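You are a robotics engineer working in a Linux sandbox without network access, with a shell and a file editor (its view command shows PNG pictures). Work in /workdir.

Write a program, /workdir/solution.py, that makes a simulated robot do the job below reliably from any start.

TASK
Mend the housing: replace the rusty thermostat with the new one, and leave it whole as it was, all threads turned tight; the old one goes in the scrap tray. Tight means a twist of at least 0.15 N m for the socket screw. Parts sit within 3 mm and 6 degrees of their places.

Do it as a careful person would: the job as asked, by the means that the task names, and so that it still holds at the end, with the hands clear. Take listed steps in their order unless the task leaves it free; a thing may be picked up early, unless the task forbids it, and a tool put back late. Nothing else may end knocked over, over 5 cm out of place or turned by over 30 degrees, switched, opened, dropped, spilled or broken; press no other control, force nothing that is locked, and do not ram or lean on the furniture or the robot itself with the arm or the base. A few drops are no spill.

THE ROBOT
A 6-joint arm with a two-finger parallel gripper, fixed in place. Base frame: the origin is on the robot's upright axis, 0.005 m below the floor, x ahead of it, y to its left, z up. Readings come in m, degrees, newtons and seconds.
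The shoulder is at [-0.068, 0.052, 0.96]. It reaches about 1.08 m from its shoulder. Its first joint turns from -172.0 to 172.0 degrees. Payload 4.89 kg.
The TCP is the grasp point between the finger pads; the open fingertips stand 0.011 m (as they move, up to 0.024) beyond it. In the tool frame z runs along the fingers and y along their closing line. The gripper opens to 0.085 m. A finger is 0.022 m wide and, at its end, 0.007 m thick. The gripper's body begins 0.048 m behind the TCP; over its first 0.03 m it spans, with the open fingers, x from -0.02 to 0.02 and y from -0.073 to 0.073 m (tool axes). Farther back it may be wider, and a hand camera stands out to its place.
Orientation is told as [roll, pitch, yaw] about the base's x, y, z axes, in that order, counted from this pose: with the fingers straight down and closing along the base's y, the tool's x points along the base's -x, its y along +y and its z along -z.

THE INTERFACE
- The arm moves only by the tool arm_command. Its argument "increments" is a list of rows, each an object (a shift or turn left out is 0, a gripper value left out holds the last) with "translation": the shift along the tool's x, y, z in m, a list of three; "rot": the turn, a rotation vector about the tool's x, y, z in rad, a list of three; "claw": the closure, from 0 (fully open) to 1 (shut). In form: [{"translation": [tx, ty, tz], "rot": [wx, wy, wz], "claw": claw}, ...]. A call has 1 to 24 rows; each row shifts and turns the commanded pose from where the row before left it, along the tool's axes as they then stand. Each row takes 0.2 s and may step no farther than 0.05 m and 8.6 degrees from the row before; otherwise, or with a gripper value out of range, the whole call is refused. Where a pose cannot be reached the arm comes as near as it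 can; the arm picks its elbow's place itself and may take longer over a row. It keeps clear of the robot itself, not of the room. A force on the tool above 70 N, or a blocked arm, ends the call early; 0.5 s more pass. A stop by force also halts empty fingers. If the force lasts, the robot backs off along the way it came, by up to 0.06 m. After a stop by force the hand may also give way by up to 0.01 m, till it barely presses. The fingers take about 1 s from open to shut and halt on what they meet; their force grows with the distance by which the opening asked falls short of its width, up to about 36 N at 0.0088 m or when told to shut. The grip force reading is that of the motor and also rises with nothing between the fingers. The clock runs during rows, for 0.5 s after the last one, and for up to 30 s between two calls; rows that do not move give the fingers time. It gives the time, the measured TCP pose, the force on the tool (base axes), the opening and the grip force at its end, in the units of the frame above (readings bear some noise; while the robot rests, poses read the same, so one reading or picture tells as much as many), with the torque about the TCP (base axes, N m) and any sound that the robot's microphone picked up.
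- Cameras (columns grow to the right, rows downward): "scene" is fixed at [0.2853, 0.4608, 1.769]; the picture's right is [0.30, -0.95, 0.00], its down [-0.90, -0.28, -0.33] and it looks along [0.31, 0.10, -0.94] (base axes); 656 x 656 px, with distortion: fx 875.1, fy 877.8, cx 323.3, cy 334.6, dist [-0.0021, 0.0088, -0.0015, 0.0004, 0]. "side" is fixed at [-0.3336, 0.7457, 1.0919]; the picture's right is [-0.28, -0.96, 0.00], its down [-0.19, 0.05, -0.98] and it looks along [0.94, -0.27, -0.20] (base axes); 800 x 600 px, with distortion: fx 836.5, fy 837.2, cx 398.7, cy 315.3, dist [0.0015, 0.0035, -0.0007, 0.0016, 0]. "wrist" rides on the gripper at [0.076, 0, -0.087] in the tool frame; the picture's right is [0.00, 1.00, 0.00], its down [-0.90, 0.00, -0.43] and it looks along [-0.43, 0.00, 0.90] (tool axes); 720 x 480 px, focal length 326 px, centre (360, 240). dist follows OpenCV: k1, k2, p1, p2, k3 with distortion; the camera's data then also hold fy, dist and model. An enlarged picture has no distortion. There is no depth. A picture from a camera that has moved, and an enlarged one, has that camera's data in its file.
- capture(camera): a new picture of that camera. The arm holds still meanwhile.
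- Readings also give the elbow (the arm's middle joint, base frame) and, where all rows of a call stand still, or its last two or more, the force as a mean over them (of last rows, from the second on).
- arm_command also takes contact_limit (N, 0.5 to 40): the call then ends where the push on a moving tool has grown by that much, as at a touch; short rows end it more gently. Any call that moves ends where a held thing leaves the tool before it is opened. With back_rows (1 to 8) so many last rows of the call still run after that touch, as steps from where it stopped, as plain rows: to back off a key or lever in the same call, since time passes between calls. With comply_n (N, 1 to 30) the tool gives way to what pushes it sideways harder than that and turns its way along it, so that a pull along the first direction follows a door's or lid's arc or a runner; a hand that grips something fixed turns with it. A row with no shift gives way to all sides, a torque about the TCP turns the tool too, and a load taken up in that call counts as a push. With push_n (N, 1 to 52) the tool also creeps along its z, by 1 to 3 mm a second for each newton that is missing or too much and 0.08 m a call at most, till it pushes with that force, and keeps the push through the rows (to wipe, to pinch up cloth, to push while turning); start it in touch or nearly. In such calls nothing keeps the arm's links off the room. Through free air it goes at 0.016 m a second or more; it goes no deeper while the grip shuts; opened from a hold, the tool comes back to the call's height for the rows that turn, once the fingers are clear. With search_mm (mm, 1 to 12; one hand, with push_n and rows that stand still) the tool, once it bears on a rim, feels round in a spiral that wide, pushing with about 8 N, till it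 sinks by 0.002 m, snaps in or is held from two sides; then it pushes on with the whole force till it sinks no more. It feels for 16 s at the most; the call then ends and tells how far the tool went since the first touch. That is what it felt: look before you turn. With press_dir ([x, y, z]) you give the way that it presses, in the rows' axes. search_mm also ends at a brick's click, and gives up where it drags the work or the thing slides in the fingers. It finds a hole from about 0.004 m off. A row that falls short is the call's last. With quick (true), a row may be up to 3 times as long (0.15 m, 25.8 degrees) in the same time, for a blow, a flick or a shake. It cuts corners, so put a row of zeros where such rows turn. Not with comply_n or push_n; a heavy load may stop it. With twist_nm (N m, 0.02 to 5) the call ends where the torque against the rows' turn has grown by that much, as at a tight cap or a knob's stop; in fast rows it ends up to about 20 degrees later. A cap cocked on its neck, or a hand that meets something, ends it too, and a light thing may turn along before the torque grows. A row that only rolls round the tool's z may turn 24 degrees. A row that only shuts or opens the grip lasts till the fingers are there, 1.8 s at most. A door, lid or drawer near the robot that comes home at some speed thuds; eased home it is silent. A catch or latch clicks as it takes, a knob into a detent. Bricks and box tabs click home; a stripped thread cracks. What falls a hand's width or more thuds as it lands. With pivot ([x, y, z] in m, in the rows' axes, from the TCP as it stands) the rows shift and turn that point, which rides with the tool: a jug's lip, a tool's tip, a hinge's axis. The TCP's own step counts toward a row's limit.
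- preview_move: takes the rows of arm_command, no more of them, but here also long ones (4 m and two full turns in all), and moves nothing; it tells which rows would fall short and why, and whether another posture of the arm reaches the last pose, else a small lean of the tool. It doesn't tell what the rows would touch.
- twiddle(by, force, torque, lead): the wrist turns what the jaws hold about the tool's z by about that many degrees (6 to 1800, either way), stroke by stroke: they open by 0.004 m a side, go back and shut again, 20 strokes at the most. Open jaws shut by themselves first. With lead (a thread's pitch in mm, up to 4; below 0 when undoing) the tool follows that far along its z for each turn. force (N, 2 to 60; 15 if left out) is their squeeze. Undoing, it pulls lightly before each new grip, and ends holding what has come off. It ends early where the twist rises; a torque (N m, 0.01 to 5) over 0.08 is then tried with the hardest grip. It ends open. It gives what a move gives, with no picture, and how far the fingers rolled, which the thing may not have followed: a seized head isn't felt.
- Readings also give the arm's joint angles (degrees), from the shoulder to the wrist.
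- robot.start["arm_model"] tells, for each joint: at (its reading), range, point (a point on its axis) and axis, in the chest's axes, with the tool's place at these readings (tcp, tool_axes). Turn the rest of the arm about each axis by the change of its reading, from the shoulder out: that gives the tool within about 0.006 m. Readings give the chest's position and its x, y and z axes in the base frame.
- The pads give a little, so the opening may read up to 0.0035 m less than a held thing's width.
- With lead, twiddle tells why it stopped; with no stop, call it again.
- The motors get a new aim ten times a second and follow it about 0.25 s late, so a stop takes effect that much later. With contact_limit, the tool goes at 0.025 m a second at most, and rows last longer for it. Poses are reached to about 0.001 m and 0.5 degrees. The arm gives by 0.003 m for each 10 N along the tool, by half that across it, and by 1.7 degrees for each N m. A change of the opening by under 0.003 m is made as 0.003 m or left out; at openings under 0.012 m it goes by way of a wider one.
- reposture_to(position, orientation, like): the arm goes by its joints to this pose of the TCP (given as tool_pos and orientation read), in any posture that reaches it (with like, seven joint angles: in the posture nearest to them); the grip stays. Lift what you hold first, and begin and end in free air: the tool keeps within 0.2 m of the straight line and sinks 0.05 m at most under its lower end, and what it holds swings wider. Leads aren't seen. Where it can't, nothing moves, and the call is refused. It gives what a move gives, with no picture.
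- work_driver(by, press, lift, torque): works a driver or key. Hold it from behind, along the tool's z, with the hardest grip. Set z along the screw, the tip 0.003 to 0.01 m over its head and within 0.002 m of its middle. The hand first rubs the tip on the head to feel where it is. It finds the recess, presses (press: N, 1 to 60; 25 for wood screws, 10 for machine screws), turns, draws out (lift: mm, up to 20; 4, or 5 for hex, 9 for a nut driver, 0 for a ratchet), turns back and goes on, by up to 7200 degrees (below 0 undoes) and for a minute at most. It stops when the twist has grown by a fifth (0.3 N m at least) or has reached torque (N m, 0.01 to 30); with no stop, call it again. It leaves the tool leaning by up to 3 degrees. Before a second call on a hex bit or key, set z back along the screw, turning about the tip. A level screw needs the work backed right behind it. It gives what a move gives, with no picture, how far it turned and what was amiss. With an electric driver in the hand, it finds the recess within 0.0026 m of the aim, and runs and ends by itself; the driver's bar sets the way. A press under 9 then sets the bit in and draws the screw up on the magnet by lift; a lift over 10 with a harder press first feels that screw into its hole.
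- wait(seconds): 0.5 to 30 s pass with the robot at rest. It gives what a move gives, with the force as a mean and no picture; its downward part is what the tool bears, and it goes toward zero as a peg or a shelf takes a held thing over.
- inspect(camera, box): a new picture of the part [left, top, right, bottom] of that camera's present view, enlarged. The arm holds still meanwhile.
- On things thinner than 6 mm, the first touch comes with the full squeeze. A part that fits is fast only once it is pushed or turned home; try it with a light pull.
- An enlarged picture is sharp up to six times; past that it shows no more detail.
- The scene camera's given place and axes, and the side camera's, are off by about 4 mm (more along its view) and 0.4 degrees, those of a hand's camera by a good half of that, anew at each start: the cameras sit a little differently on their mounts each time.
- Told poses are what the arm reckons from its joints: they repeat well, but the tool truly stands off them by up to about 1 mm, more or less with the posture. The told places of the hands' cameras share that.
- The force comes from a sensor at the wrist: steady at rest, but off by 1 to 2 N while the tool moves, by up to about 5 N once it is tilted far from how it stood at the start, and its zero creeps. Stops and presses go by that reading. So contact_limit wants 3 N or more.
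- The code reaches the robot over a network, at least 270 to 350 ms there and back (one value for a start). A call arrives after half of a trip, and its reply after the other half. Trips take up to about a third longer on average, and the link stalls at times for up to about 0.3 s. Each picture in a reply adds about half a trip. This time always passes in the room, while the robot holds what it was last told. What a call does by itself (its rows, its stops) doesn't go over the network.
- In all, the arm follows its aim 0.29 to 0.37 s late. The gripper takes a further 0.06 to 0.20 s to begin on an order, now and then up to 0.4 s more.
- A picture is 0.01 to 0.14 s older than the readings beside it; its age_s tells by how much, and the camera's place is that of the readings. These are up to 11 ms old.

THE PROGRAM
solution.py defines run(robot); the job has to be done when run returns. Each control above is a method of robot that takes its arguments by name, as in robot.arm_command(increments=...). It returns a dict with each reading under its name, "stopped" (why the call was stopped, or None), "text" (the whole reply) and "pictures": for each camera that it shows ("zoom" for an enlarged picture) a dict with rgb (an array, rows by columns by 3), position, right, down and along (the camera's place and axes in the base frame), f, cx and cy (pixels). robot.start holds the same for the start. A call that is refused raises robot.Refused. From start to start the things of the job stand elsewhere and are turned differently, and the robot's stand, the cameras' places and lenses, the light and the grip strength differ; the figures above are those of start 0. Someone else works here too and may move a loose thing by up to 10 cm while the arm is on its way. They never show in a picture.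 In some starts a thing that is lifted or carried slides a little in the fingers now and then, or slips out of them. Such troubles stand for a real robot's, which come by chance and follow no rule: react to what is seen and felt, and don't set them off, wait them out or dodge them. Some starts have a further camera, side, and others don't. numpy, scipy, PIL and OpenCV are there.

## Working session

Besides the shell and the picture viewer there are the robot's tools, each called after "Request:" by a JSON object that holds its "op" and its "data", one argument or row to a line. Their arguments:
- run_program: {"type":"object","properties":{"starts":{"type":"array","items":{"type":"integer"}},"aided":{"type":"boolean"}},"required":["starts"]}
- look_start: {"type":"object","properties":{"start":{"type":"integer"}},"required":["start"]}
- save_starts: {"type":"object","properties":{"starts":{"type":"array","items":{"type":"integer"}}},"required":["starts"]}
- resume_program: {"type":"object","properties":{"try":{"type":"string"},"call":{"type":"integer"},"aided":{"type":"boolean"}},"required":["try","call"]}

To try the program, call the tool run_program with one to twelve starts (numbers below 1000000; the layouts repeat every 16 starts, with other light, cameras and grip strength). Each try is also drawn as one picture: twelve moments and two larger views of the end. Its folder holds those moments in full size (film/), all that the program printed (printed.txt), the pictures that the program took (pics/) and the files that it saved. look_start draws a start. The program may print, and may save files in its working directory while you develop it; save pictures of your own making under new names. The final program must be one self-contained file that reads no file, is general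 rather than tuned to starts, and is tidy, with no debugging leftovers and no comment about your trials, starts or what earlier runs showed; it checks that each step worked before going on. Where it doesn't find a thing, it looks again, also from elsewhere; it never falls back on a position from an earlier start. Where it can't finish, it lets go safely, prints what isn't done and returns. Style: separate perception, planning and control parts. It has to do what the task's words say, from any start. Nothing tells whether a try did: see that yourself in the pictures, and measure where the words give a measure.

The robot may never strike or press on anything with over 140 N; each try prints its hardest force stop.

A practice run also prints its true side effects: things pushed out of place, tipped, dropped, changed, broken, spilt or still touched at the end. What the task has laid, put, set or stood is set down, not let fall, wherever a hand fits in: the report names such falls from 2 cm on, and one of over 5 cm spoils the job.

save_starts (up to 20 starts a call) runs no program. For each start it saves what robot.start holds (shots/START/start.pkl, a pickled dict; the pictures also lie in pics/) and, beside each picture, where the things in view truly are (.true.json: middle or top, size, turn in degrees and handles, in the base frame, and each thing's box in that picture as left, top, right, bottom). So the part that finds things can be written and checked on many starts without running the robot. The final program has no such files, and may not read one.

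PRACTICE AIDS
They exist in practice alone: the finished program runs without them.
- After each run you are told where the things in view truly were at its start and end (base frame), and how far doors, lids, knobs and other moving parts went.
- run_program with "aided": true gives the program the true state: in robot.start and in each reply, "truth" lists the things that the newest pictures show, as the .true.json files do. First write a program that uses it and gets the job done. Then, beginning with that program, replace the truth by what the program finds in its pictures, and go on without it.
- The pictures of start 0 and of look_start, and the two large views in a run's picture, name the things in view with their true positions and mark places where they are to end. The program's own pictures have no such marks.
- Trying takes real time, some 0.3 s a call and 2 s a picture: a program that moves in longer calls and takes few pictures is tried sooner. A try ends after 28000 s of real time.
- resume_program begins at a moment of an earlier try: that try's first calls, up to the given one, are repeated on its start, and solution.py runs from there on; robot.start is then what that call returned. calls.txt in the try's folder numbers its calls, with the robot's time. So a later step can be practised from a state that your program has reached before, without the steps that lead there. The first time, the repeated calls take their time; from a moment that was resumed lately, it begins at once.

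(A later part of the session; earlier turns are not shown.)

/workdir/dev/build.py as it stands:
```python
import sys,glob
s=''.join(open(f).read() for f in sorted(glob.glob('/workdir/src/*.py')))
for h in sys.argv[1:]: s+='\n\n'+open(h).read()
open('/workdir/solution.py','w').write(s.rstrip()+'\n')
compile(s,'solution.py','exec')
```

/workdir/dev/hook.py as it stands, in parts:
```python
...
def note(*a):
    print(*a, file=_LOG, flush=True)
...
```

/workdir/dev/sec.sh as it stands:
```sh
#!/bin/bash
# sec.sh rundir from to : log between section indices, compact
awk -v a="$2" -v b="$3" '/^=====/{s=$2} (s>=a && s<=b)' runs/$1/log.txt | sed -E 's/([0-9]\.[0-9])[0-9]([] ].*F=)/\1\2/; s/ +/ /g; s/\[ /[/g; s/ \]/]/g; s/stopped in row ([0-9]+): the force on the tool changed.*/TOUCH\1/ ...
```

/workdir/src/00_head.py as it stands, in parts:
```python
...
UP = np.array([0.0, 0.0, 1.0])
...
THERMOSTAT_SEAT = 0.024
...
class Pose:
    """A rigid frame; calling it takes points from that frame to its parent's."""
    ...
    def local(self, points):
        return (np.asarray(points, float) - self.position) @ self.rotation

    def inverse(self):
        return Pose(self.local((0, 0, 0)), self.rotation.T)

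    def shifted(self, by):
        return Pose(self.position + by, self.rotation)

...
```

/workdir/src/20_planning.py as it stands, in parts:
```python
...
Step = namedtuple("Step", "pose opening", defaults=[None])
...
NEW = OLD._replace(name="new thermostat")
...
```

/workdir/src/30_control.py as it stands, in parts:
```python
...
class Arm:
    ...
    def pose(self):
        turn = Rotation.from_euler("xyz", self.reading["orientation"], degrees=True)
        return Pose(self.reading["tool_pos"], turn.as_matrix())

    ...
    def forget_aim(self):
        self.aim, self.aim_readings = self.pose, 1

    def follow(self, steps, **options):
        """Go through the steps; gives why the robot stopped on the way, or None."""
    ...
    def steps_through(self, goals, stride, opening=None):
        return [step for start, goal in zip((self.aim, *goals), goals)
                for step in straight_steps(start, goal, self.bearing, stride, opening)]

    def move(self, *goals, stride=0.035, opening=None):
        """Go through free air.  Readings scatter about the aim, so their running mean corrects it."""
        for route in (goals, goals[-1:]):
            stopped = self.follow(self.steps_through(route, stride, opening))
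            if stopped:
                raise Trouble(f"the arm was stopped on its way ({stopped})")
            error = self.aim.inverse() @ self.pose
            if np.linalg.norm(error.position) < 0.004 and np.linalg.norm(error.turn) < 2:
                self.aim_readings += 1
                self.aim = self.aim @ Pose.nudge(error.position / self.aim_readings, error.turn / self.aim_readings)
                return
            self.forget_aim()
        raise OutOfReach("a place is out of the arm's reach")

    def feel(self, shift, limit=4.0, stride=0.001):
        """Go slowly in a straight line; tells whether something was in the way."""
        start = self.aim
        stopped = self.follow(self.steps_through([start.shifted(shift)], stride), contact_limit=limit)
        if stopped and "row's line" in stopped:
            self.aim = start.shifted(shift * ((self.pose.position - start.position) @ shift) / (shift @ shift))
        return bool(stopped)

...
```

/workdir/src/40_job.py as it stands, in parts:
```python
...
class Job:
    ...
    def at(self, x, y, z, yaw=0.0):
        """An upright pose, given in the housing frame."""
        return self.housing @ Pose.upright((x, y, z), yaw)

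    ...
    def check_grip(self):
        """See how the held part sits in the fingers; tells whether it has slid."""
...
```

```bash
cd /workdir; for r in 0 17 19 36; do echo "--- $r"; grep -E "^(=====|SEEN|HELD|LOWER|LIFT|TIGHT|DROPPED)" runs/015_start$r/log.txt | sed -E 's/ +/ /g' | tr '\n' '|' | sed 's/=====/\n/g'; echo; done
```

```text
--- 0

 0 find the housing|LIFT -1 3.59|
 1 turn the key aside|SEEN hex key [-0. 0.2 -0.15] -0.0 1.0|
 2 take the right screw out|LIFT 1 -0.08|HELD right screw [-0.44 0.39 1.48] [ 0.08 -0.25 -0.18] 0.79|HELD right screw [-0.42 -0.02 2.31] [ 0.15 -0.41 -0.1 ] 0.86|HELD right screw [-0.23 -0.07 2.12] [ 0.15 -0.4 -0.09] 0.85|LOWER right screw True 0.6|
 3 take the left screw out|LIFT -1 -0.08|HELD left screw [ 0.9 -0.02 0.85] [ 0.18 -0.28 0.09] 0.9|HELD left screw [0.28 0.41 1.47] [ 0.24 -0.41 -0.13] 0.93|HELD left screw [ 0.13 -0.02 1.53] [ 0.23 -0.41 -0.14] 0.93|LOWER left screw True 0.2|
 4 lift the outlet off|SEEN outlet [ 0.56 0.23 -0.07] -0.6 0.76|HELD outlet [ 0.21 -1.07 -0.04] [ 0.13 -0.03 -0.38] 0.86|HELD outlet [-0.02 -0.67 -0.19] [ 0.11 0.02 -0.56] 0.88|LOWER outlet True -0.4|
 5 scrap the rusty thermostat|SEEN rusty thermostat [ 0.4 -0.05 -0.59] 0.5 0.72|HELD rusty thermostat [-0.1 -0. 0.02] [-0.09 0.51 -0.68] 0.62|HELD rusty thermostat [-0.79 -0.13 0.3 ] [-0.12 0.61 -0.55] 0.63|LOWER rusty thermostat True -0.1|
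 6 seat the new thermostat|SEEN new thermostat [ 0.42 -0.12 -0.28] -1.0 0.81|HELD new thermostat [-0.45 0.39 0.41] [-0.02 -0.5 -0.18] 0.63|HELD new thermostat [-0.23 -0.01 0.4 ] [-0.07 -0.41 -0.25] 0.63|LOWER new thermostat True 6.6|HELD new thermostat [-0.46 -0.04 0.52] [-0.1 -0.57 -0.25] 0.63|HELD new thermostat [-0.23 -0.06 0.52] [-0.13 -0.42 -0.27] 0.63|LOWER new thermostat True 6.6|HELD new thermostat [-0.38 0.12 0.42] [-0.15 -0.55 -0.23] 0.64|HELD new thermostat [-0.3 0.17 0.32] [-0.18 -0.42 -0.28] 0.64|LOWER new thermostat True 6.6|HELD new thermostat [-0.41 0.15 0.02] [-0.22 -0.53 -0.25] 0.65|HELD new thermostat [-0.24 0.15 0.46] [-0.25 -0.67 -0.24] 0.64|LOWER new thermostat True 7.8|HELD new thermostat [-0.63 0.15 0.43] [-0.26 -0.49 -0.2 ] 0.64|HELD new thermostat [-0.01 -0.11 -0.05] [-0.26 -0.34 -0.16] 0.63|HELD new thermostat [-0.24 0.03 0.16] [-0.27 -0.34 -0.2 ] 0.64|LOWER new thermostat True 7.4|HELD new thermostat [-0.56 -0.46 0.4 ] [-0.28 -0.47 -0.19] 0.65|HELD new thermostat [-0.52 -0.24 0.66] [-0.29 -0.37 -0.33] 0.63|LOWER new thermostat True 6.5|
--- 17

 0 find the housing|LIFT -1 5.98|
 1 turn the key aside|SEEN hex key [-0.07 0.04 -0.1 ] -0.1 1.0|
 2 take the right screw out|LIFT 1 -0.07|HELD right screw [ 0.02 -0.14 1.05] [-0.03 0.21 -0. ] 0.8|HELD right screw [-0.51 -0.09 1.73] [-0.02 0.22 0. ] 0.86|HELD right screw [-0.51 -0.06 1.71] [-0.03 0.14 0.01] 0.86|LOWER right screw True -0.2|
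 3 take the left screw out|LIFT -1 -0.07|HELD left screw [-0.48 -0.19 -0.18] [ 0. -0.07 0.03] 0.92|HELD left screw [-0.27 0.07 1.21] [-0.05 0.01 -0.03] 0.89|HELD left screw [-0.37 0.16 1.21] [-0.06 -0.08 -0.03] 0.93|LOWER left screw True 0.0|
 4 lift the outlet off|SEEN outlet [ 0.27 -0.22 -0.15] 0.0 0.73|HELD outlet [-0.45 -0.25 -0.96] [-0.08 -0.05 0.25] 0.9|HELD outlet [-0.16 -0.15 -0.46] [ 0.03 -0.05 0.22] 0.84|LOWER outlet True 0.2|
 5 scrap the rusty thermostat|SEEN rusty thermostat [ 0.28 -0.17 -0.38] 0.5 0.69|HELD rusty thermostat [-0.95 0.23 -5.15] [0.05 0.83 0.03] 0.67|HELD rusty thermostat [-1.19 0.08 -4.61] [ 0.12 0.89 -0.29] 0.67|LOWER rusty thermostat True -0.3|
 6 seat the new thermostat|SEEN new thermostat [ 0.05 -0.23 -0.19] 1.3 0.75|HELD new thermostat [0.62 0.11 0.19] [-0.01 -0.61 -0.07] 0.65|HELD new thermostat [ 0.31 0.3 -0.11] [-0.04 -0.65 -0.18] 0.64|LOWER new thermostat True 5.2|HELD new thermostat [ 0.47 -0.01 0.2 ] [-0.06 -0.69 -0.23] 0.65|HELD new thermostat [0.73 0.02 0.03] [-0.09 -0.61 -0.14] 0.63|LOWER new thermostat True 5.2|HELD new thermostat [ 0.38 -0.32 -0.28] [-0.12 -0.54 -0.16] 0.64|HELD new thermostat [ 0.46 -0.08 0.26] [-0.16 -0.59 -0.18] 0.62|LOWER new thermostat True 0.3|SEEN new thermostat [-0.06 0.09 -0.19] -1.4 0.84|
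 7 put the outlet back|SEEN outlet [ 1.11 -0.12 -0.15] 0.1 0.76|HELD outlet [ 0.04 -0.47 0.09] [-0.21 0.05 0.05] 0.88|HELD outlet [ 0.07 -0.39 -0.65] [-0.26 0.04 -0.02] 0.87|LOWER outlet True -0.6|SEEN outlet [ 0.52 0.01 -0.33] 0.1 0.77|
 8 put the left screw in|SEEN left screw [ 0.83 -0.11 -0.35] -0.0 0.42|HELD left screw [-0.41 0.11 0.51] [-0.35 -0.2 -0.22] 0.93|HELD left screw [-0.66 -0.32 -0.06] [-0.51 -0.08 -0.23] 0.82|LOWER left screw True -0.1|
 9 run the left screw down|LIFT -1 -0.07|
 10 put the right screw in|SEEN right screw [ 0.1 0.18 -0.29] -0.0 0.5|HELD right screw [ 0.54 -0.16 0.3 ] [-0.03 -0.35 0. ] 0.81|HELD right screw [0.82 0.14 0.02] [-0.02 -0.15 -0.01] 0.88|LOWER right screw True 0.1|
 11 run the right screw down|LIFT 1 0.03|
 12 tighten the left screw|SEEN hex key [-0.34 4.37 0.39] -0.2 0.91|HELD hex key [ 0.5 -0.28 0.67] [-0.03 -0.2 -0.21] 0.77|HELD hex key [0.29 0.07 0.32] [-0.06 -0.17 -0.16] 0.72|TIGHT -1 73.6 True 0.15|
 13 tighten the right screw|HELD hex key [0.44 0.12 0.28] [-0.03 -0.23 0.59] 0.81|HELD hex key [ 0.9 0.47 -0.26] [ 0. -0.13 0.54] 0.8|TIGHT 1 72.9 True 0.15|
 14 put the key back|HELD hex key [0.47 0.28 0.74] [ 0. -0.1 0.78] 0.84|HELD hex key [ 0.17 -0.01 0.71] [ 0.01 -0.22 0.66] 0.89|LOWER hex key True -0.3|
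 15 take the hand away|
--- 19

 0 find the housing|LIFT -1 0.27|
 1 turn the key aside|SEEN hex key [-0.12 -0.15 -0.18] -0.1 1.0|
 2 take the right screw out|LIFT 1 -0.1|HELD right screw [-0.14 0.19 1.06] [-0.05 0.14 -0. ] 0.82|HELD right screw [-0.78 -0.38 2.1 ] [-0.06 -0.01 -0. ] 0.82|HELD right screw [-0.49 -0.16 1.98] [-0.06 0.19 -0. ] 0.74|LOWER right screw True 0.8|
 3 take the left screw out|LIFT -1 0.1|HELD left screw [0.64 0.08 0.47] [ 0.02 0.13 -0.06] 0.92|HELD left screw [ 0.29 -0.02 2.17] [-0.1 0.22 -0.09] 0.92|HELD left screw [ 0.24 -0.01 2.36] [-0.08 0.2 -0.06] 0.92|LOWER left screw True 0.1|
 4 lift the outlet off|SEEN outlet [ 0.04 0.05 -0.35] -0.1 0.73|HELD outlet [-0.27 -0.94 -1.19] [-0.17 -0.01 -0.01] 0.82|HELD outlet [-0.3 -0.92 -0.08] [-0.07 -0.07 -0.05] 0.85|HELD outlet [-0.09 -0.83 -0.18] [-0.08 -0.09 -0.03] 0.84|LOWER outlet True -0.1|
 5 scrap the rusty thermostat|SEEN rusty thermostat [ 0.36 0.12 -0.61] 0.3 0.66|HELD rusty thermostat [-0.69 0.17 0.74] [ 0.05 1.41 -0.34] 0.65|HELD rusty thermostat [-0.37 0.06 0.3 ] [ 0.09 1.13 -0.05] 0.62|LOWER rusty thermostat True -0.4|
 6 seat the new thermostat|SEEN new thermostat [ 0.11 -0.36 -0.12] -0.2 0.78|HELD new thermostat [ 0.19 -0.25 0.78] [ 0.05 -0.56 0.24] 0.63|HELD new thermostat [0.09 0.15 1.23] [ 0.08 -0.71 0.08] 0.61|LOWER new thermostat True 6.3|HELD new thermostat [-0.56 0.06 -1.38] [0.01 1.15 0.09] 0.69|HELD new thermostat [ 0.23 -0.19 0.87] [ 0.02 -0.51 -0.01] 0.69|HELD new thermostat [0.82 0.1 1.54] [ 0.02 -0.68 -0.08] 0.68|HELD new thermostat [ 0.3 -0.04 0.9 ] [ 0.03 -0.36 0.08] 0.67|LOWER new thermostat True 6.2|HELD new thermostat [-0.15 -0.12 0.82] [ 0.04 -0.55 0.22] 0.71|HELD new thermostat [-0.44 0.15 0.73] [ 0.06 -0.52 0.04] 0.67|LOWER new thermostat True 6.0|HELD new thermostat [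 0.41 -0.09 1.06] [ 0.07 -0.8 0.08] 0.64|HELD new thermostat [-0.43 -0.47 1.13] [ 0.1 -0.45 0.17] 0.6|HELD new thermostat [-0.14 -0.24 1.23] [ 0.14 -0.4 0.11] 0.63|LOWER new thermostat True 6.9|HELD new thermostat [ 0.15 -0.15 1.11] [ 0.16 -0.75 0.18] 0.63|HELD new thermostat [0.19 0.07 0.93] [ 0.18 -0.65 0.12] 0.62|LOWER new thermostat True 7.3|HELD new thermostat [-1.06 0.05 -1.76] [0.08 1.75 0.13] 0.73|HELD new thermostat [ 0.29 -0.26 1.02] [ 0.09 -0.68 -0.02] 0.62|HELD new thermostat [-0.35 0.11 0.21] [ 0.12 -0.57 0.09] 0.63|HELD new thermostat [-0.89 -0.15 -1.76] [0.07 1.75 0.07] 0.71|LOWER new thermostat True 0.5|SEEN new thermostat [-0.22 -0.43 -0.19] -0.6 0.75|
 7 put the outlet back|SEEN outlet [-0.48 -0.73 2.22] 0.1 0.55|HELD outlet [-0.55 0.56 -0.93] [ 0.04 -0.01 0.19] 0.87|HELD outlet [-0.4 0.97 -0.81] [0.02 0.01 0.2 ] 0.82|LOWER outlet True 1.9|SEEN outlet [ 0.37 0.16 -0.09] 1.2 0.78|
 8 put the left screw in|SEEN left screw [-0.45 0.68 -0.2 ] -0.1 0.49|DROPPED|
--- 36

 0 find the housing|LIFT -1 2.2|
 1 turn the key aside|SEEN hex key [-0.09 -0.57 -0.05] -0.0 1.0|
 2 take the right screw out|LIFT 1 0.31|DROPPED|
```

```bash
cd /workdir && dev/sec.sh 015_start36 2 2 | tail -32 | cut -c1-230
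```

```text
 * socket screw [48.65 -1. 72.71] yaw -126 tilt 0 [58.71 86.71]
49 t=169.4 arm [4, 4.0] p=[47.6 -0.45 101.81] y=-141.9 tl=0.2 F=[-0.89 -1.36 -0.9] T=[-0.03 -0.11 -0.01] w=12.7 g=18.7 TOUCH4
50 t=172.4 arm [7] p=[47.6 -0.17 102.71] y=142.0 tl=0.1 F=[-0.85 -0.02 -0.8] T=[0. -0.13 -0.01] w=20.0 g=0.1 
51 t=175.1 arm [6] p=[47.6 -0.74 103.01] y=-141.6 tl=0.3 F=[0.07 -3.53 -0.8] T=[-0.06 -0.02 -0.02] w=13.3 g=19.8 
 * socket screw [48.65 -1. 72.71] yaw -50 tilt 0 [58.71 86.71]
52 t=176.7 arm [4, 4.0] p=[47.6 -0.74 103.01] y=-141.5 tl=0.3 F=[-0.27 -0.85 0.1] T=[-0.01 -0.04 0.01] w=13.3 g=20.4 TOUCH4
53 t=179.7 arm [7] p=[47.6 0.25 102.61] y=141.8 tl=0.1 F=[-0.94 0.9 -0.1] T=[-0.11 -0.16 0.] w=20.0 g=0.2 
54 t=182.2 arm [6] p=[48.0 -0.66 103.91] y=-141.8 tl=0.3 F=[-3.24 -0.63 -0.2] T=[-0.15 -0.14 -0.01] w=12.7 g=18.9 
 * socket screw [49.35 -0.28 73.71] yaw 25 tilt 0 [59.71 87.71]
55 t=184.0 arm [4, 4.0] p=[48.0 0.54 108.31] y=-142.0 tl=0.2 F=[-0.58 0.55 -0.2] T=[-0.13 -0.07 -0.02] w=12.7 g=19.4 
 * socket screw [48.62 0.41 77.71] yaw 24 tilt 0 [63.71 91.71]
56 t=185.6 arm [3] p=[48.0 0.54 108.21] y=-142.0 tl=0.2 F=[-0.74 0.81 -0.23] T=[-0.1 -0.14 -0.01] w=12.7 g=18.9 
57 t=187.7 arm [5, 10] p=[47.7 0.6 122.61] y=-142.0 tl=0.2 F=[0.22 -0.49 -0.5] T=[0.08 0.04 -0.01] w=12.7 g=18.5 
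 * socket screw [48.62 0.41 92.71] yaw 24 tilt 0 [78.71 106.71]
58 t=189.3 arm [3] p=[47.7 -0.31 175.01] y=-142.0 tl=0.2 F=[-0.14 -0.14 -0.5] T=[0.03 -0.03 -0.02] w=12.7 g=18.5 
 * socket screw [48.62 0.41 144.71] yaw 24 tilt 0 [130.71 158.71]
59 t=193.2 arm [24] p=[118.2 7.81 175.31] y=100.0 tl=0.2 F=[-1.2 -0.09 -1.] T=[0.01 -0.18 -0.01] w=0.0 g=21.2 stopped in row 16: the held thing left the tool; the commanded pose is now the measured one heard=thud
 * socket screw [111.45 6.62 14.71] yaw -86 tilt 1 [-0.29 28.71]
DROPPED
60 t=195.4 arm [3] p=[118.2 7.81 175.41] y=100.1 tl=0.2 F=[-1.08 0.06 -0.87] T=[-0.01 -0.17 -0.01] w=20.0 g=0.0 
 * socket screw [110.75 5.89 14.71] yaw -84 tilt 1 [-0.29 28.71]
61 t=197.6 arm [5] p=[0.1 -80.33 260.31] y=90.1 tl=0.2 F=[-0.37 0.77 -0.6] T=[-0.1 -0.07 -0.02] w=84.8 g=0.2 
 * socket screw [110.75 5.89 14.71] yaw -83 tilt 0 [0.71 28.71]
62 capture {'camera': 'wrist'}
63 t=200.1 arm [5] p=[160.6 -130.95 230.01] y=90.2 tl=0.2 F=[-0.84 -0.3 -0.4] T=[0.02 -0.15 -0.01] w=84.8 g=0.1 
64 capture {'camera': 'wrist'}
65 t=203.9 arm [10] p=[-160.1 -129.14 230.31] y=89.6 tl=0.2 F=[-0.07 0.07 -0.7] T=[0. -0.01 0.] w=84.8 g=0.0 
66 capture {'camera': 'wrist'}
67 t=207.5 arm [10] p=[121.0 20.53 199.71] y=89.6 tl=0.1 F=[-1.13 0.12 -0.6] T=[-0.02 -0.16 0.] w=84.8 g=0.1 
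68 capture {'camera': 'wrist'}
69 t=211.2 arm [10] p=[-199.6 20.43 199.51] y=89.6 tl=0.2 F=[-0.79 0.48 0.1] T=[-0.04 -0.11 0.] w=84.8 g=0.0 
70 capture {'camera': 'wrist'}
```

```bash
cd /workdir && dev/sec.sh 015_start19 8 8 | head -24 | cut -c1-230; echo; dev/sec.sh 015_start0 6 6 | grep -B1 -A1 -E "TOUCH|LOWER" | cut -c1-200; echo; dev/sec.sh 015_start17 6 6 | grep -A1 -E "TOUCH" | cut -c1-200;  dev/sec.sh 015_start19 6 7 | grep -A1 -E "TOUCH" | cut -c1-200; for r in 0 17 18 ; do dev/sec.sh 013_start$r 8 8 | grep -A1 -E "TOUCH" | cut -c1-200; done
```

```text
===== 8 put the left screw in
241 t=613.9 arm [12] p=[145.3 14.8 173.8] y=0.0 tl=0.2 F=[0.29 -0.56 -0.3] T=[0.07 0.02 0.01] w=20.4 g=0.1 
242 t=616.0 arm [6] p=[145.6 15.08 62.2] y=0.1 tl=0.2 F=[0.35 0.08 1.] T=[-0. 0.03 0.02] w=20.4 g=0.1 
243 inspect {'camera': 'wrist', 'box': [320, 220, 396, 314]}
SEEN left screw [-0.45 0.68 -0.2] -0.1 0.49
244 t=618.9 arm [7, 4.0] p=[145.8 14.74 48.4] y=0.1 tl=0.2 F=[0.64 0.08 0.5] T=[0.03 0.07 0.02] w=20.4 g=0.1 
245 t=621.0 arm [3] p=[145.8 14.74 48.6] y=0.1 tl=0.2 F=[0.59 -0.14 0.78] T=[0.04 0.04 0.02] w=12.7 g=35.6 
 * socket screw [146.43 15.17 17.7] yaw 18 tilt 2 [3.7 31.7]
246 t=623.1 arm [6, 10] p=[145.5 14.94 66.7] y=0.1 tl=0.2 F=[0.07 -0.21 -0.3] T=[0.07 0. -0.01] w=12.7 g=36.0 
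 * socket screw [146.43 15.17 35.7] yaw 18 tilt 2 [21.7 50.7]
247 t=624.7 arm [6] p=[145.8 15.3 140.6] y=0.1 tl=0.2 F=[0.36 -0.21 0.4] T=[0.05 0.02 0.] w=0.0 g=25.9 stopped in row 5: the held thing left the tool; the commanded pose is now the measured one
 * socket screw [145.71 15.86 17.7] yaw 15 tilt 6 [3.7 32.7]
DROPPED
248 t=626.6 arm [3] p=[145.7 15.3 140.7] y=0.1 tl=0.2 F=[0.41 -0.2 0.28] T=[0.05 0.05 0.01] w=19.9 g=0.1 
 * socket screw [147.12 15.89 17.7] yaw 15 tilt 0 [3.7 31.7]
249 t=628.0 arm [2] p=[145.6 14.94 174.8] y=0.1 tl=0.2 F=[0.06 0.35 -0.3] T=[-0.02 -0.02 0.] w=19.9 g=0.1 
250 t=631.5 arm [12] p=[-0.1 -79.67 259.5] y=90.1 tl=0.2 F=[0.36 -0.21 0.4] T=[0.05 0.04 0.01] w=84.8 g=0.1 
251 capture {'camera': 'wrist'}
252 t=633.9 arm [5] p=[160.2 -129.63 230.1] y=90.0 tl=0.3 F=[0.64 0.08 0.1] T=[-0. 0.06 0.01] w=84.8 g=0.1 
253 capture {'camera': 'wrist'}
254 t=637.4 arm [10] p=[-160.1 -129.99 229.9] y=89.9 tl=0.2 F=[0.64 -0.2 -0.2] T=[0.08 0.08 0.02] w=84.8 g=0.0 
255 capture {'camera': 'wrist'}
256 t=640.9 arm [10] p=[120.2 19.86 199.7] y=90.0 tl=0.2 F=[-0.49 -0.36 -0.3] T=[0.07 -0.1 0.] w=84.8 g=0.1 
257 capture {'camera': 'wrist'}

 * new thermostat [-0.15 2.05 63.32] yaw 0 tilt 1 [34.32 92.32]
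163 t=486.9 arm [18, 4.0] p=[1.4 1.18 96.22] y=0.0 tl=0.6 F=[0.01 -0.64 0.9] T=[-0.07 0.01 0.02] w=12.0 g=35.7 TOUCH7
 * new thermostat [0.03 0.65 59.32] yaw 0 tilt 1 [30.32 88.32]
LOWER new thermostat True 6.6
164 t=488.3 arm [2, 10] p=[1.5 1.34 102.02] y=0.0 tl=0.6 F=[-0.3 0.11 0.] T=[-0.02 -0.05 0.] w=12.0 g=35.7 
--
 * new thermostat [-0.15 2.05 61.32] yaw 0 tilt 1 [32.32 90.32]
172 t=504.6 arm [16, 4.0] p=[1.1 1.79 96.12] y=0.0 tl=0.6 F=[0.6 -0.85 0.9] T=[-0.04 0.07 0.02] w=12.0 g=35.6 TOUCH5
 * new thermostat [-0.76 1.27 59.32] yaw 0 tilt 1 [30.32 88.32]
LOWER new thermostat True 6.6
173 t=506.0 arm [2, 10] p=[1.0 1.35 102.22] y=0.0 tl=0.6 F=[0.67 0.37 -0.1] T=[-0.07 0.07 0.] w=12.0 g=36.1 
--
 * new thermostat [-0.15 2.05 62.32] yaw 0 tilt 1 [33.32 90.32]
181 t=522.3 arm [16, 4.0] p=[1.6 1.64 96.32] y=0.0 tl=0.6 F=[0.2 -1.04 0.1] T=[0.02 0.02 0.03] w=12.0 g=35.8 TOUCH6
 * new thermostat [-0.15 2.05 59.32] yaw 0 tilt 1 [31.32 88.32]
LOWER new thermostat True 6.6
182 t=523.8 arm [2, 10] p=[1.4 1.46 102.42] y=0.0 tl=0.6 F=[0.57 0.57 -0.5] T=[-0.09 0.07 0.01] w=12.0 g=35.5 
--
 * new thermostat [-2.16 1.09 62.32] yaw 0 tilt 1 [33.32 91.32]
190 t=540.2 arm [17, 4.0] p=[-0.7 1.27 97.32] y=0.0 tl=0.6 F=[0.4 0.19 2.] T=[-0.05 0.03 0.02] w=12.0 g=36.0 TOUCH5
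 * new thermostat [-2.95 1.71 60.32] yaw 0 tilt 1 [31.32 89.32]
LOWER new thermostat True 7.8
191 t=541.6 arm [2, 10] p=[-1.1 1.43 102.62] y=0.0 tl=0.6 F=[-0.24 0.82 -0.6] T=[-0.13 -0.05 0.] w=12.0 g=35.9 
--
 * new thermostat [-1.72 3.29 62.32] yaw 0 tilt 1 [33.32 91.32]
201 t=560.7 arm [16, 4.0] p=[-0.6 2.84 97.22] y=0.0 tl=0.6 F=[0.55 -0.43 1.4] T=[0.07 0.05 0.02] w=12.0 g=35.0 TOUCH5
 * new thermostat [-1.72 3.29 60.32] yaw 0 tilt 1 [31.32 89.32]
LOWER new thermostat True 7.4
202 t=562.1 arm [2, 10] p=[-1.0 2.87 102.52] y=0.0 tl=0.6 F=[0.31 0.39 -0.2] T=[-0.06 0.02 0.] w=12.0 g=36.1 
--
 * new thermostat [-1.55 1.88 61.32] yaw 0 tilt 1 [32.32 90.32]
210 t=578.4 arm [16, 4.0] p=[0.4 0.56 95.82] y=0.0 tl=0.6 F=[0.54 0.21 1.6] T=[-0.07 0.01 0.01] w=12.0 g=35.9 TOUCH5
 * new thermostat [-0.76 1.27 59.32] yaw 0 tilt 1 [30.32 88.32]
LOWER new thermostat True 6.5
211 t=579.9 arm [2, 10] p=[0.1 0.81 102.02] y=0.0 tl=0.6 F=[0.06 0.08 0.2] T=[-0.03 -0. 0.] w=12.0 g=36.1 

163 t=481.4 arm [18, 4.0] p=[-0.1 0.54 95.33] y=-179.8 tl=0.5 F=[-0.82 0.26 -0.9] T=[-0.08 -0.01 0.01] w=12.0 g=38.7 TOUCH9
 * new thermostat [0.08 -0.15 57.53] yaw -180 tilt 1 [28.53 86.53]
--
172 t=499.0 arm [16, 4.0] p=[0.0 -0. 95.13] y=-179.8 tl=0.4 F=[-0.86 0.04 -0.7] T=[0.01 -0.01 0.] w=12.0 g=39.3 TOUCH7
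 * new thermostat [0.08 -0.15 57.53] yaw -180 tilt 1 [28.53 86.53]
--
181 t=517.9 arm [15, 4.0] p=[-0.4 0. 90.03] y=-179.8 tl=0.5 F=[-0.41 0.45 0.6] T=[-0.04 -0.02 0.03] w=12.0 g=38.6 TOUCH11
 * new thermostat [0.08 -0.15 52.53] yaw -180 tilt 1 [23.53 81.53]
165 t=472.5 arm [16, 4.0] p=[0.6 0.75 95.1] y=-0.2 tl=0.6 F=[0.86 -0.83 -0.1] T=[0.1 0.1 0.01] w=12.0 g=35.7 TOUCH5
 * new thermostat [-1.12 0.51 58.7] yaw 0 tilt 1 [29.7 87.7]
--
178 t=494.7 arm [16, 4.0] p=[0.0 0.6 95.3] y=-0.2 tl=0.5 F=[1.14 -0.4 -0.4] T=[0.05 0.04 0.] w=12.0 g=35.0 TOUCH5
 * new thermostat [-1.12 0.51 58.7] yaw 0 tilt 1 [29.7 87.7]
--
187 t=512.2 arm [16, 4.0] p=[1.2 0.76 95.3] y=-0.2 tl=0.5 F=[0.21 0.22 -0.7] T=[-0.01 0.01 0.] w=12.0 g=35.7 TOUCH6
 * new thermostat [-0.4 -0.19 58.7] yaw 0 tilt 1 [29.7 87.7]
--
197 t=530.8 arm [17, 4.0] p=[-0.5 0.94 95.7] y=-0.2 tl=0.5 F=[0.86 -0.41 0.1] T=[0.05 0.05 0.01] w=12.0 g=36.1 TOUCH6
 * new thermostat [-1.84 1.2 58.7] yaw 0 tilt 1 [30.7 87.7]
--
206 t=547.8 arm [16, 4.0] p=[-0.1 2.22 96.4] y=-0.2 tl=0.9 F=[-0.06 -0.78 0.3] T=[0. -0.1 0.03] w=12.0 g=35.7 TOUCH4
 * new thermostat [-1.84 1.2 59.7] yaw 0 tilt 1 [30.7 88.7]
--
218 t=569.7 arm [16, 4.0] p=[0.7 -0.45 92.2] y=-0.1 tl=0.6 F=[1.19 0.66 -0.9] T=[0.08 0.02 0.01] w=12.0 g=35.4 TOUCH10
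 * new thermostat [-1.1 -0.9 55.7] yaw 0 tilt 1 [26.7 84.7]
--
236 t=604.9 arm [16, 4.0] p=[-0.6 -0.54 135.7] y=89.9 tl=0.1 F=[0.3 -0.98 -2.4] T=[0.16 0.02 0.01] w=34.0 g=36.2 TOUCH10
 * water outlet [-1.82 -0.21 95.7] yaw 0 tilt 0 [59.7 131.7]
177 t=480.2 arm [15, 4.0] p=[-0.0 0.18 90.11] y=-0.1 tl=0.2 F=[0.1 -0.2 1.3] T=[0. -0.03 0.02] w=12.0 g=35.4 TOUCH12
 * new thermostat [-0.64 -0.11 52.41] yaw 0 tilt 0 [24.41 81.41]
178 t=475.5 arm [15, 4.0] p=[-0.2 0.38 91.12] y=179.8 tl=0.1 F=[-0.38 0.17 0.7] T=[0.02 -0.03 0.02] w=12.0 g=38.9 TOUCH11
 * new thermostat [-0.71 0.47 52.72] yaw 180 tilt 0 [23.72 81.72]
175 t=470.7 arm [15, 4.0] p=[0.6 0.25 90.7] y=0.3 tl=0.2 F=[0.36 0.04 0.2] T=[0.08 0.06 0.01] w=12.1 g=30.0 TOUCH12
 * new thermostat [-0.05 0.03 52.1] yaw 180 tilt 0 [24.1 81.1]
```

```bash
cd /workdir && dev/sec.sh 015_start17 12 13 | cut -c1-330
```

```text
===== 12 tighten the left screw
275 t=875.0 arm [4] p=[48.0 -0.08 174.93] y=-179.9 tl=0.3 F=[-0.03 0.28 0.3] T=[-0.02 0. 0.01] w=0.0 g=28.1 
276 t=878.4 arm [12] p=[219.2 14.7 174.13] y=90.1 tl=0.4 F=[-0.14 -0.02 0.7] T=[-0.01 -0.02 0.01] w=40.0 g=0.1 
277 t=879.6 arm [1] p=[219.1 14.62 158.03] y=90.3 tl=0.4 F=[-0.16 0.12 0.2] T=[-0.03 -0.02 0.] w=40.0 g=0.1 
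278 inspect {'camera': 'wrist', 'box': [309, 153, 407, 365]}
SEEN hex key [-0.34 4.37 0.39] -0.2 0.91
279 t=884.5 arm [17, 4.0] p=[219.3 15.14 124.83] y=90.3 tl=0.4 F=[-0.14 -0.02 0.6] T=[-0.02 0.01 0.01] w=40.0 g=0.0 
280 t=886.7 arm [3] p=[219.4 15.08 124.63] y=90.3 tl=0.3 F=[-0.1 0.2 1.17] T=[0.01 -0.05 0.01] w=18.0 g=38.5 
 * hex key [219.02 15.38 72.53] yaw 90 tilt 0 [17.53 127.53]
281 t=889.5 arm [9, 10] p=[219.1 15.18 151.43] y=90.3 tl=0.3 F=[-0.02 0.14 -0.2] T=[-0.01 0.01 0.01] w=18.0 g=38.5 
 * hex key [219.02 15.38 99.53] yaw 90 tilt 0 [44.53 154.53]
282 t=891.1 arm [3] p=[219.0 15.6 204.33] y=90.3 tl=0.3 F=[0.25 0.32 -0.3] T=[-0.05 0.05 0.] w=18.0 g=38.8 
 * hex key [219.02 15.38 152.53] yaw 90 tilt 0 [97.53 207.53]
283 t=894.0 arm [9] p=[-48.4 -0.98 204.33] y=90.2 tl=0.1 F=[0.22 -0.04 -0.4] T=[0. 0.04 0.02] w=18.0 g=39.3 
 * hex key [-48.34 -0.4 152.53] yaw 90 tilt 1 [97.53 207.53]
284 inspect {'camera': 'wrist', 'box': [287, 165, 425, 440]}
 * hex key [-48.34 -0.4 152.53] yaw 90 tilt 1 [97.53 208.53]
HELD hex key [0.5 -0.28 0.67] [-0.03 -0.2 -0.21] 0.77
285 t=896.2 arm [1] p=[-47.9 -0.93 190.43] y=90.2 tl=0.2 F=[-0.17 0.26 0.2] T=[-0.05 0. 0.] w=18.0 g=38.6 
 * hex key [-47.55 -1.02 138.53] yaw 90 tilt 1 [83.53 193.53]
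286 inspect {'camera': 'wrist', 'box': [286, 166, 425, 442]}
HELD hex key [0.29 0.07 0.32] [-0.06 -0.17 -0.16] 0.72
287 t=919.2 wor [360, 10, 5, 0.5] p=[-48.6 0.85 180.23] y=53.1 tl=0.8 F=[-0.03 0.28 0.3] T=[-0.07 -0.01 0.] w=18.0 g=38.6 the twist has grown
 TEXT turned: 17.0
stopped: the twist has grown
 * socket screw [-48.34 -0.4 64.53] yaw -32 tilt 0 [50.53 78.53]
 * hex key [-49.13 0.22 128.53] yaw 54 tilt 1 [73.53 184.53]
288 t=920.7 arm [24, 0.2] p=[-48.4 0.66 180.23] y=51.2 tl=0.6 F=[0.95 -0.74 0.] T=[-0.01 0.08 0.15] w=18.0 g=39.0 stopped in row 4: the torque grew by the amount asked; the commanded pose is now the measured one
 * hex key [-48.34 -0.4 128.53] yaw 52 tilt 1 [73.53 183.53]
TIGHT -1 73.6 True 0.15
289 t=922.0 arm [1] p=[-48.4 0.58 180.23] y=54.9 tl=0.6 F=[0.17 0.38 0.2] T=[-0.06 0.04 0.01] w=18.0 g=38.2 
 * hex key [-48.34 -0.4 128.53] yaw 56 tilt 1 [73.53 183.53]
290 t=923.8 arm [4, 10] p=[-48.2 0.68 189.63] y=54.9 tl=0.6 F=[-0.14 -0.02 -0.2] T=[-0. 0.01 0.01] w=18.0 g=38.5 
 * hex key [-48.34 -0.4 138.53] yaw 56 tilt 1 [83.53 193.53]
===== 13 tighten the right screw
291 t=924.9 arm [1] p=[-48.3 1.1 204.33] y=54.9 tl=0.6 F=[0.33 0.25 -0.6] T=[-0.06 0.06 0.02] w=18.0 g=38.6 
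 * hex key [-48.51 1. 152.53] yaw 56 tilt 1 [97.53 208.53]
292 t=927.1 arm [6] p=[48.7 -0.5 205.83] y=90.1 tl=0.1 F=[0.33 0.25 -0.1] T=[-0.02 0.04 0.01] w=18.0 g=38.8 
 * hex key [47.88 -0.68 154.53] yaw 91 tilt 0 [99.53 209.53]
293 inspect {'camera': 'wrist', 'box': [287, 166, 426, 441]}
 * hex key [47.88 -0.68 154.53] yaw 91 tilt 0 [98.53 209.53]
HELD hex key [0.44 0.12 0.28] [-0.03 -0.23 0.59] 0.81
294 t=929.4 arm [1] p=[48.3 -0.05 191.33] y=89.6 tl=0.1 F=[0.14 0.02 0.4] T=[-0.02 0.03 0.02] w=18.0 g=39.1 
 * hex key [47.88 -0.68 140.53] yaw 90 tilt 0 [84.53 195.53]
295 inspect {'camera': 'wrist', 'box': [286, 165, 425, 441]}
 * hex key [47.09 -0.06 139.53] yaw 90 tilt 0 [84.53 194.53]
HELD hex key [0.9 0.47 -0.26] [0. -0.13 0.54] 0.8
296 t=950.9 wor [360, 10, 5, 0.5] p=[48.8 -0.28 180.13] y=56.9 tl=0.6 F=[-0.13 0.48 0.9] T=[-0.07 0.02 0.01] w=18.0 g=38.7 the twist has grown
 TEXT turned: 18.0
stopped: the twist has grown
 * socket screw [47.88 -0.68 64.53] yaw -30 tilt 0 [50.53 78.53]
 * hex key [48.49 0.11 128.53] yaw 58 tilt 0 [73.53 183.53]
297 t=952.7 arm [24, 0.2] p=[48.32 -0.27 180.13] y=52.9 tl=0.4 F=[-0.38 0.17 0.4] T=[-0.08 0.03 0.15] w=18.0 g=38.8 stopped in row 6: the torque grew by the amount asked; the commanded pose is now the measured one
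 * hex key [47.88 -0.68 128.53] yaw 54 tilt 0 [73.53 183.53]
TIGHT 1 72.9 True 0.15
298 t=954.0 arm [1] p=[48.4 -0.3 180.13] y=56.6 tl=0.3 F=[0.23 0.46 0.5] T=[-0.08 0.06 0.01] w=18.0 g=39.2 
 * hex key [47.88 -0.68 128.53] yaw 58 tilt 0 [73.53 183.53]
299 t=955.8 arm [4, 10] p=[48.3 -0.55 190.03] y=56.6 tl=0.4 F=[-0.22 0.04 -0.2] T=[-0.02 -0.02 0.] w=18.0 g=38.5 
 * hex key [47.88 -0.68 138.53] yaw 57 tilt 0 [83.53 193.53]
```

```bash
cd /workdir && dev/sec.sh 015_start0 3 6 | grep -v "^ \*" | grep -v "\[24\]" | sed -n '1,200p' | sed -E 's/ T=.* w=/ w=/; s/ t=[0-9.]+//' | cut -c1-130 | awk '$1<=164 || $1 ~ /[A-Z=]/' | tail -92 | head -80
```

```text
105 arm [16, 4.0] p=[147.6 15.16 48.22] y=-0.1 tl=0.1 F=[-0.12 -0.8 1.] w=13.2 g=36.2 TOUCH12
LOWER left screw True 0.2
106 arm [3] p=[147.6 15.16 48.22] y=-0.1 tl=0.1 F=[-0.07 -0.76 0.69] w=19.6 g=0.1 
===== 4 lift the outlet off
107 arm [7] p=[147.6 15.44 174.82] y=-0.1 tl=0.1 F=[-0.21 -0.6 0.2] w=19.6 g=0.1 
108 arm [12] p=[0.4 -78.87 259.52] y=90.1 tl=0.1 F=[0.11 0.3 0.2] w=85.2 g=0.1 
109 capture {'camera': 'wrist'}
110 arm [1] p=[0.5 -78.79 260.32] y=89.9 tl=0.1 F=[0.23 0.7 0.34] w=85.2 g=0.0 
111 capture {'camera': 'wrist'}
112 arm [4] p=[0.8 1.39 175.72] y=89.9 tl=0.2 F=[0.12 0.8 0.4] w=55.2 g=0.0 
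113 arm [1] p=[0.7 1.46 161.02] y=89.9 tl=0.1 F=[-0.34 -0.11 0.3] w=55.2 g=0.0 
114 inspect {'camera': 'wrist', 'box': [237, 142, 479, 326]}
SEEN outlet [0.56 0.23 -0.07] -0.6 0.76
115 arm [14, 4.0] p=[0.8 1.39 133.42] y=89.9 tl=0.1 F=[0.04 0.22 1.2] w=55.2 g=0.1 
116 arm [3] p=[0.6 1.3 132.42] y=89.9 tl=0.1 F=[-0.59 -0.16 1.24] w=34.0 g=35.7 
117 arm [8, 10] p=[0.9 1.33 157.02] y=89.9 tl=0.1 F=[-0.01 -0.5 -1.1] w=34.0 g=36.2 
118 arm [1] p=[0.8 1.39 175.02] y=89.9 tl=0.1 F=[0.73 0.45 -1.4] w=34.0 g=35.6 
119 arm [5] p=[0.5 -139.07 175.12] y=89.9 tl=0.1 F=[0.12 0.16 -1.4] w=34.0 g=36.1 
120 inspect {'camera': 'wrist', 'box': [212, 150, 499, 388]}
HELD outlet [0.21 -1.07 -0.04] [0.13 -0.03 -0.38] 0.86
121 arm [5] p=[0.7 -137.97 112.12] y=90.5 tl=0.1 F=[0.05 -0.42 -0.5] w=34.0 g=35.9 
122 inspect {'camera': 'wrist', 'box': [211, 148, 499, 385]}
HELD outlet [-0.02 -0.67 -0.19] [0.11 0.02 -0.56] 0.88
123 arm [19, 4.0] p=[0.5 -137.71 83.42] y=90.4 tl=0.1 F=[0.35 0.61 -1.5] w=34.0 g=35.4 
124 arm [16, 4.0] p=[0.6 -137.49 74.82] y=90.4 tl=0.1 F=[0.64 0.01 -1.] w=34.0 g=35.8 TOUCH12
LOWER outlet True -0.4
125 arm [3] p=[0.5 -137.43 74.62] y=90.4 tl=0.1 F=[0.68 0.04 0.68] w=55.2 g=0.1 
===== 5 scrap the rusty thermostat
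126 arm [6] p=[0.0 -137.84 174.82] y=90.4 tl=0.1 F=[-0.33 0.39 0.2] w=55.2 g=0.0 
127 arm [3] p=[0.8 -79.2 259.42] y=89.9 tl=0.2 F=[0.2 0.1 0.1] w=85.2 g=0.2 
128 capture {'camera': 'wrist'}
129 arm [12] p=[0.8 1.82 174.52] y=-0.3 tl=0.2 F=[0.82 -0.9 0.] w=29.5 g=0.0 
130 arm [4] p=[0.5 1.14 111.72] y=-0.1 tl=0.1 F=[0.66 -0.13 1.2] w=29.5 g=0.1 
131 inspect {'camera': 'wrist', 'box': [275, 174, 434, 318]}
SEEN rusty thermostat [0.4 -0.05 -0.59] 0.5 0.72
132 arm [11, 4.0] p=[0.6 1.3 89.52] y=-0.1 tl=0.1 F=[0.45 0.41 0.4] w=29.5 g=0.2 
133 arm [3] p=[0.9 0.55 89.52] y=-0.1 tl=0.3 F=[0.34 -1.82 1.16] w=12.0 g=35.4 
134 arm [13, 10] p=[0.8 1.18 128.82] y=-0.1 tl=0.1 F=[0.2 0.1 -0.9] w=12.0 g=36.0 
135 arm [3] p=[1.1 1.07 174.22] y=-0.1 tl=0.1 F=[0.17 -0.26 -0.4] w=12.0 g=35.7 
136 arm [8] p=[-199.0 -49.31 174.62] y=59.7 tl=0.1 F=[0.09 0.44 -0.6] w=12.0 g=36.1 
137 inspect {'camera': 'wrist', 'box': [256, 178, 458, 364]}
HELD rusty thermostat [-0.1 -0. 0.02] [-0.09 0.51 -0.68] 0.62
138 arm [5] p=[-199.1 -49.19 110.72] y=60.6 tl=0.5 F=[0.03 0.36 0.4] w=12.0 g=36.0 
139 inspect {'camera': 'wrist', 'box': [256, 178, 458, 364]}
HELD rusty thermostat [-0.79 -0.13 0.3] [-0.12 0.61 -0.55] 0.63
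140 arm [22, 4.0] p=[-199.3 -49.43 77.52] y=60.6 tl=0.5 F=[0.22 -0.04 0.1] w=12.0 g=36.2 
141 arm [15, 4.0] p=[-199.4 -49.01 69.62] y=60.6 tl=0.5 F=[0.04 0.22 1.3] w=12.0 g=35.7 TOUCH12
LOWER rusty thermostat True -0.1
142 arm [3] p=[-199.4 -49.01 69.62] y=60.6 tl=0.5 F=[-0.15 0.05 1.66] w=30.4 g=0.1 
143 arm [6] p=[-198.7 -49. 175.42] y=60.6 tl=0.5 F=[-0.02 0.14 0.8] w=30.4 g=0.1 
144 arm [7] p=[1.6 -78.16 260.32] y=90.0 tl=0.1 F=[0.18 0.24 0.3] w=85.2 g=0.1 
145 capture {'camera': 'wrist'}
===== 6 seat the new thermostat
146 arm [1] p=[1.4 -77.97 260.32] y=89.9 tl=0.0 F=[-0.26 0.2 -0.22] w=85.2 g=0.0 
147 capture {'camera': 'wrist'}
148 arm [5] p=[118. -40.4 174.22] y=89.9 tl=0.1 F=[-0.49 -0.63 1.2] w=85.2 g=0.1 
149 inspect {'camera': 'wrist', 'box': [275, 68, 444, 229]}
150 arm [10] p=[117.6 -70.03 175.32] y=10.9 tl=0.1 F=[0.11 0.3 1.3] w=30.0 g=0.0 
151 arm [5] p=[117.8 -69.93 87.42] y=11.0 tl=0.1 F=[0.71 0.59 0.6] w=30.0 g=0.1 
152 inspect {'camera': 'wrist', 'box': [276, 173, 434, 317]}
SEEN new thermostat [0.42 -0.12 -0.28] -1.0 0.81
153 arm [11, 4.0] p=[117.7 -70.59 65.22] y=11.0 tl=0.1 F=[-0.41 0.45 1.4] w=30.0 g=0.1 
154 arm [3] p=[117.6 -70.53 65.32] y=11.0 tl=0.1 F=[-0.22 0.36 1.09] w=12.0 g=35.4 
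155 arm [4, 10] p=[117.6 -70.53 75.12] y=11.0 tl=0.1 F=[0.4 0.19 -0.1] w=12.0 g=35.5 
156 arm [5] p=[117.5 -70.75 174.42] y=11.0 tl=0.1 F=[0.44 -0.09 -0.5] w=12.0 g=35.5 
157 arm [4] p=[0.9 1.69 174.32] y=0.0 tl=0.2 F=[0.33 -0.39 0.2] w=12.0 g=35.6 
158 inspect {'camera': 'wrist', 'box': [260, 183, 451, 363]}
HELD new thermostat [-0.45 0.39 0.41] [-0.02 -0.5 -0.18] 0.63
159 arm [3] p=[1.9 1.45 134.72] y=0.0 tl=0.6 F=[0.21 -0.54 -0.2] w=12.0 g=36.1 
160 inspect {'camera': 'wrist', 'box': [261, 182, 452, 362]}
HELD new thermostat [-0.23 -0.01 0.4] [-0.07 -0.41 -0.25] 0.63
161 arm [24, 4.0] p=[1.7 1.86 101.32] y=0.0 tl=0.6 F=[-0.45 0.73 0.4] w=12.0 g=35.4 
162 arm [1, 4.0] p=[1.6 1.78 100.12] y=0.0 tl=0.6 F=[-0.08 0.06 0.8] w=12.0 g=35.8 
163 arm [18, 4.0] p=[1.4 1.18 96.22] y=0.0 tl=0.6 F=[0.01 -0.64 0.9] w=12.0 g=35.7 TOUCH7
LOWER new thermostat True 6.6
164 arm [2, 10] p=[1.5 1.34 102.02] y=0.0 tl=0.6 F=[-0.3 0.11 0.] w=12.0 g=35.7 
HELD new thermostat [-0.46 -0.04 0.52] [-0.1 -0.57 -0.25] 0.63
HELD new thermostat [-0.23 -0.06 0.52] [-0.13 -0.42 -0.27] 0.63
LOWER new thermostat True 6.6
HELD new thermostat [-0.38 0.12 0.42] [-0.15 -0.55 -0.23] 0.64
```

```bash
cd /workdir && python3 - <<'EOF'
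p=open('src/30_control.py').read()
p=p.replace('''                self.aim_readings += 1
''','''                self.aim_readings = min(self.aim_readings + 1, 5)
''')
open('src/30_control.py','w').write(p)
EOF
cat > dev/xp.py <<'EOF'
"""xp.py RUN INDEX [experiment.py] [stop]: build a solution that resumes with the state of a step"""
import sys,subprocess
run,idx=sys.argv[1],int(sys.argv[2])
st=[eval(l.replace('np.float64','float')) for l in open(f'/workdir/runs/{run}/states.txt')]
s=[x for x in st if x['index']==idx][-1]
if len(sys.argv)>4: s['stop']=int(sys.argv[4])
t=f'RESUME={s!r}\n'
if len(sys.argv)>3 and sys.argv[3]!='-':
    t+=open(sys.argv[3]).read()+'''
_plan3=Job.plan
def _plan4(self):
    _plan3(self); self.arm.forget_aim()
    return [('experiment',lambda: experiment(self))]
Job.plan=_plan4
'''
open('/tmp/xp_hook.py','w').write(t)
subprocess.run(['python3','/workdir/dev/build.py','/workdir/dev/hook.py','/tmp/xp_hook.py'],check=True)
print(s['name'],'call',s['call'])
EOF
cat > dev/x_seat.py <<'EOF'
def experiment(job):
    arm=job.arm
    job.carried,job.held=NEW,NEW.grip.inverse()
    seat=job.at(0,0,THERMOSTAT_SEAT)@NEW.grip
    for z in (0.03,0.02,0.03,0.02): arm.move(seat.shifted(z*UP))
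    def rep(tag):
        p=seat.local(arm.pose.position)*1000
        print(tag,p,np.array(arm.reading['force'])@job.housing.rotation,(arm.reading['stopped'] or '')[18:50])
    for mode in ('feel15','comply','search'):
        for x,y in ((0,0),(0.8,0),(0,0.8),(-1.5,0),(0,-1.5),(2,2)):
            arm.move(seat@Pose((x/1000,y/1000,0.02)))
            arm.move(seat@Pose((x/1000,y/1000,0.011)))
            rep(f'{mode} {x},{y} from')
            if mode=='feel15': arm.feel(-0.018*UP,limit=15)
            elif mode=='comply':
                arm.follow(arm.steps_through([arm.aim.shifted(-0.013*UP)],0.001),comply_n=2); arm.forget_aim()
            else:
                arm.feel(-0.016*UP)
                arm.follow([Step(arm.aim)]*4,push_n=8,search_mm=3); arm.forget_aim(); note(arm.reading['text'][-300:])
            rep('     to')
            arm.move(arm.aim.shifted(0.012*UP),stride=0.004)
        job.check_grip()
EOF
python3 dev/xp.py 015_start0 6 dev/x_seat.py; sed -n '158,162p' runs/015_start0/calls.txt | cut -c1-100
```

```text
seat the new thermostat call 145
158 473.5 s inspect
159 476.1 s arm_command
160 476.6 s inspect
161 483.4 s arm_command
162 484.6 s arm_command
```

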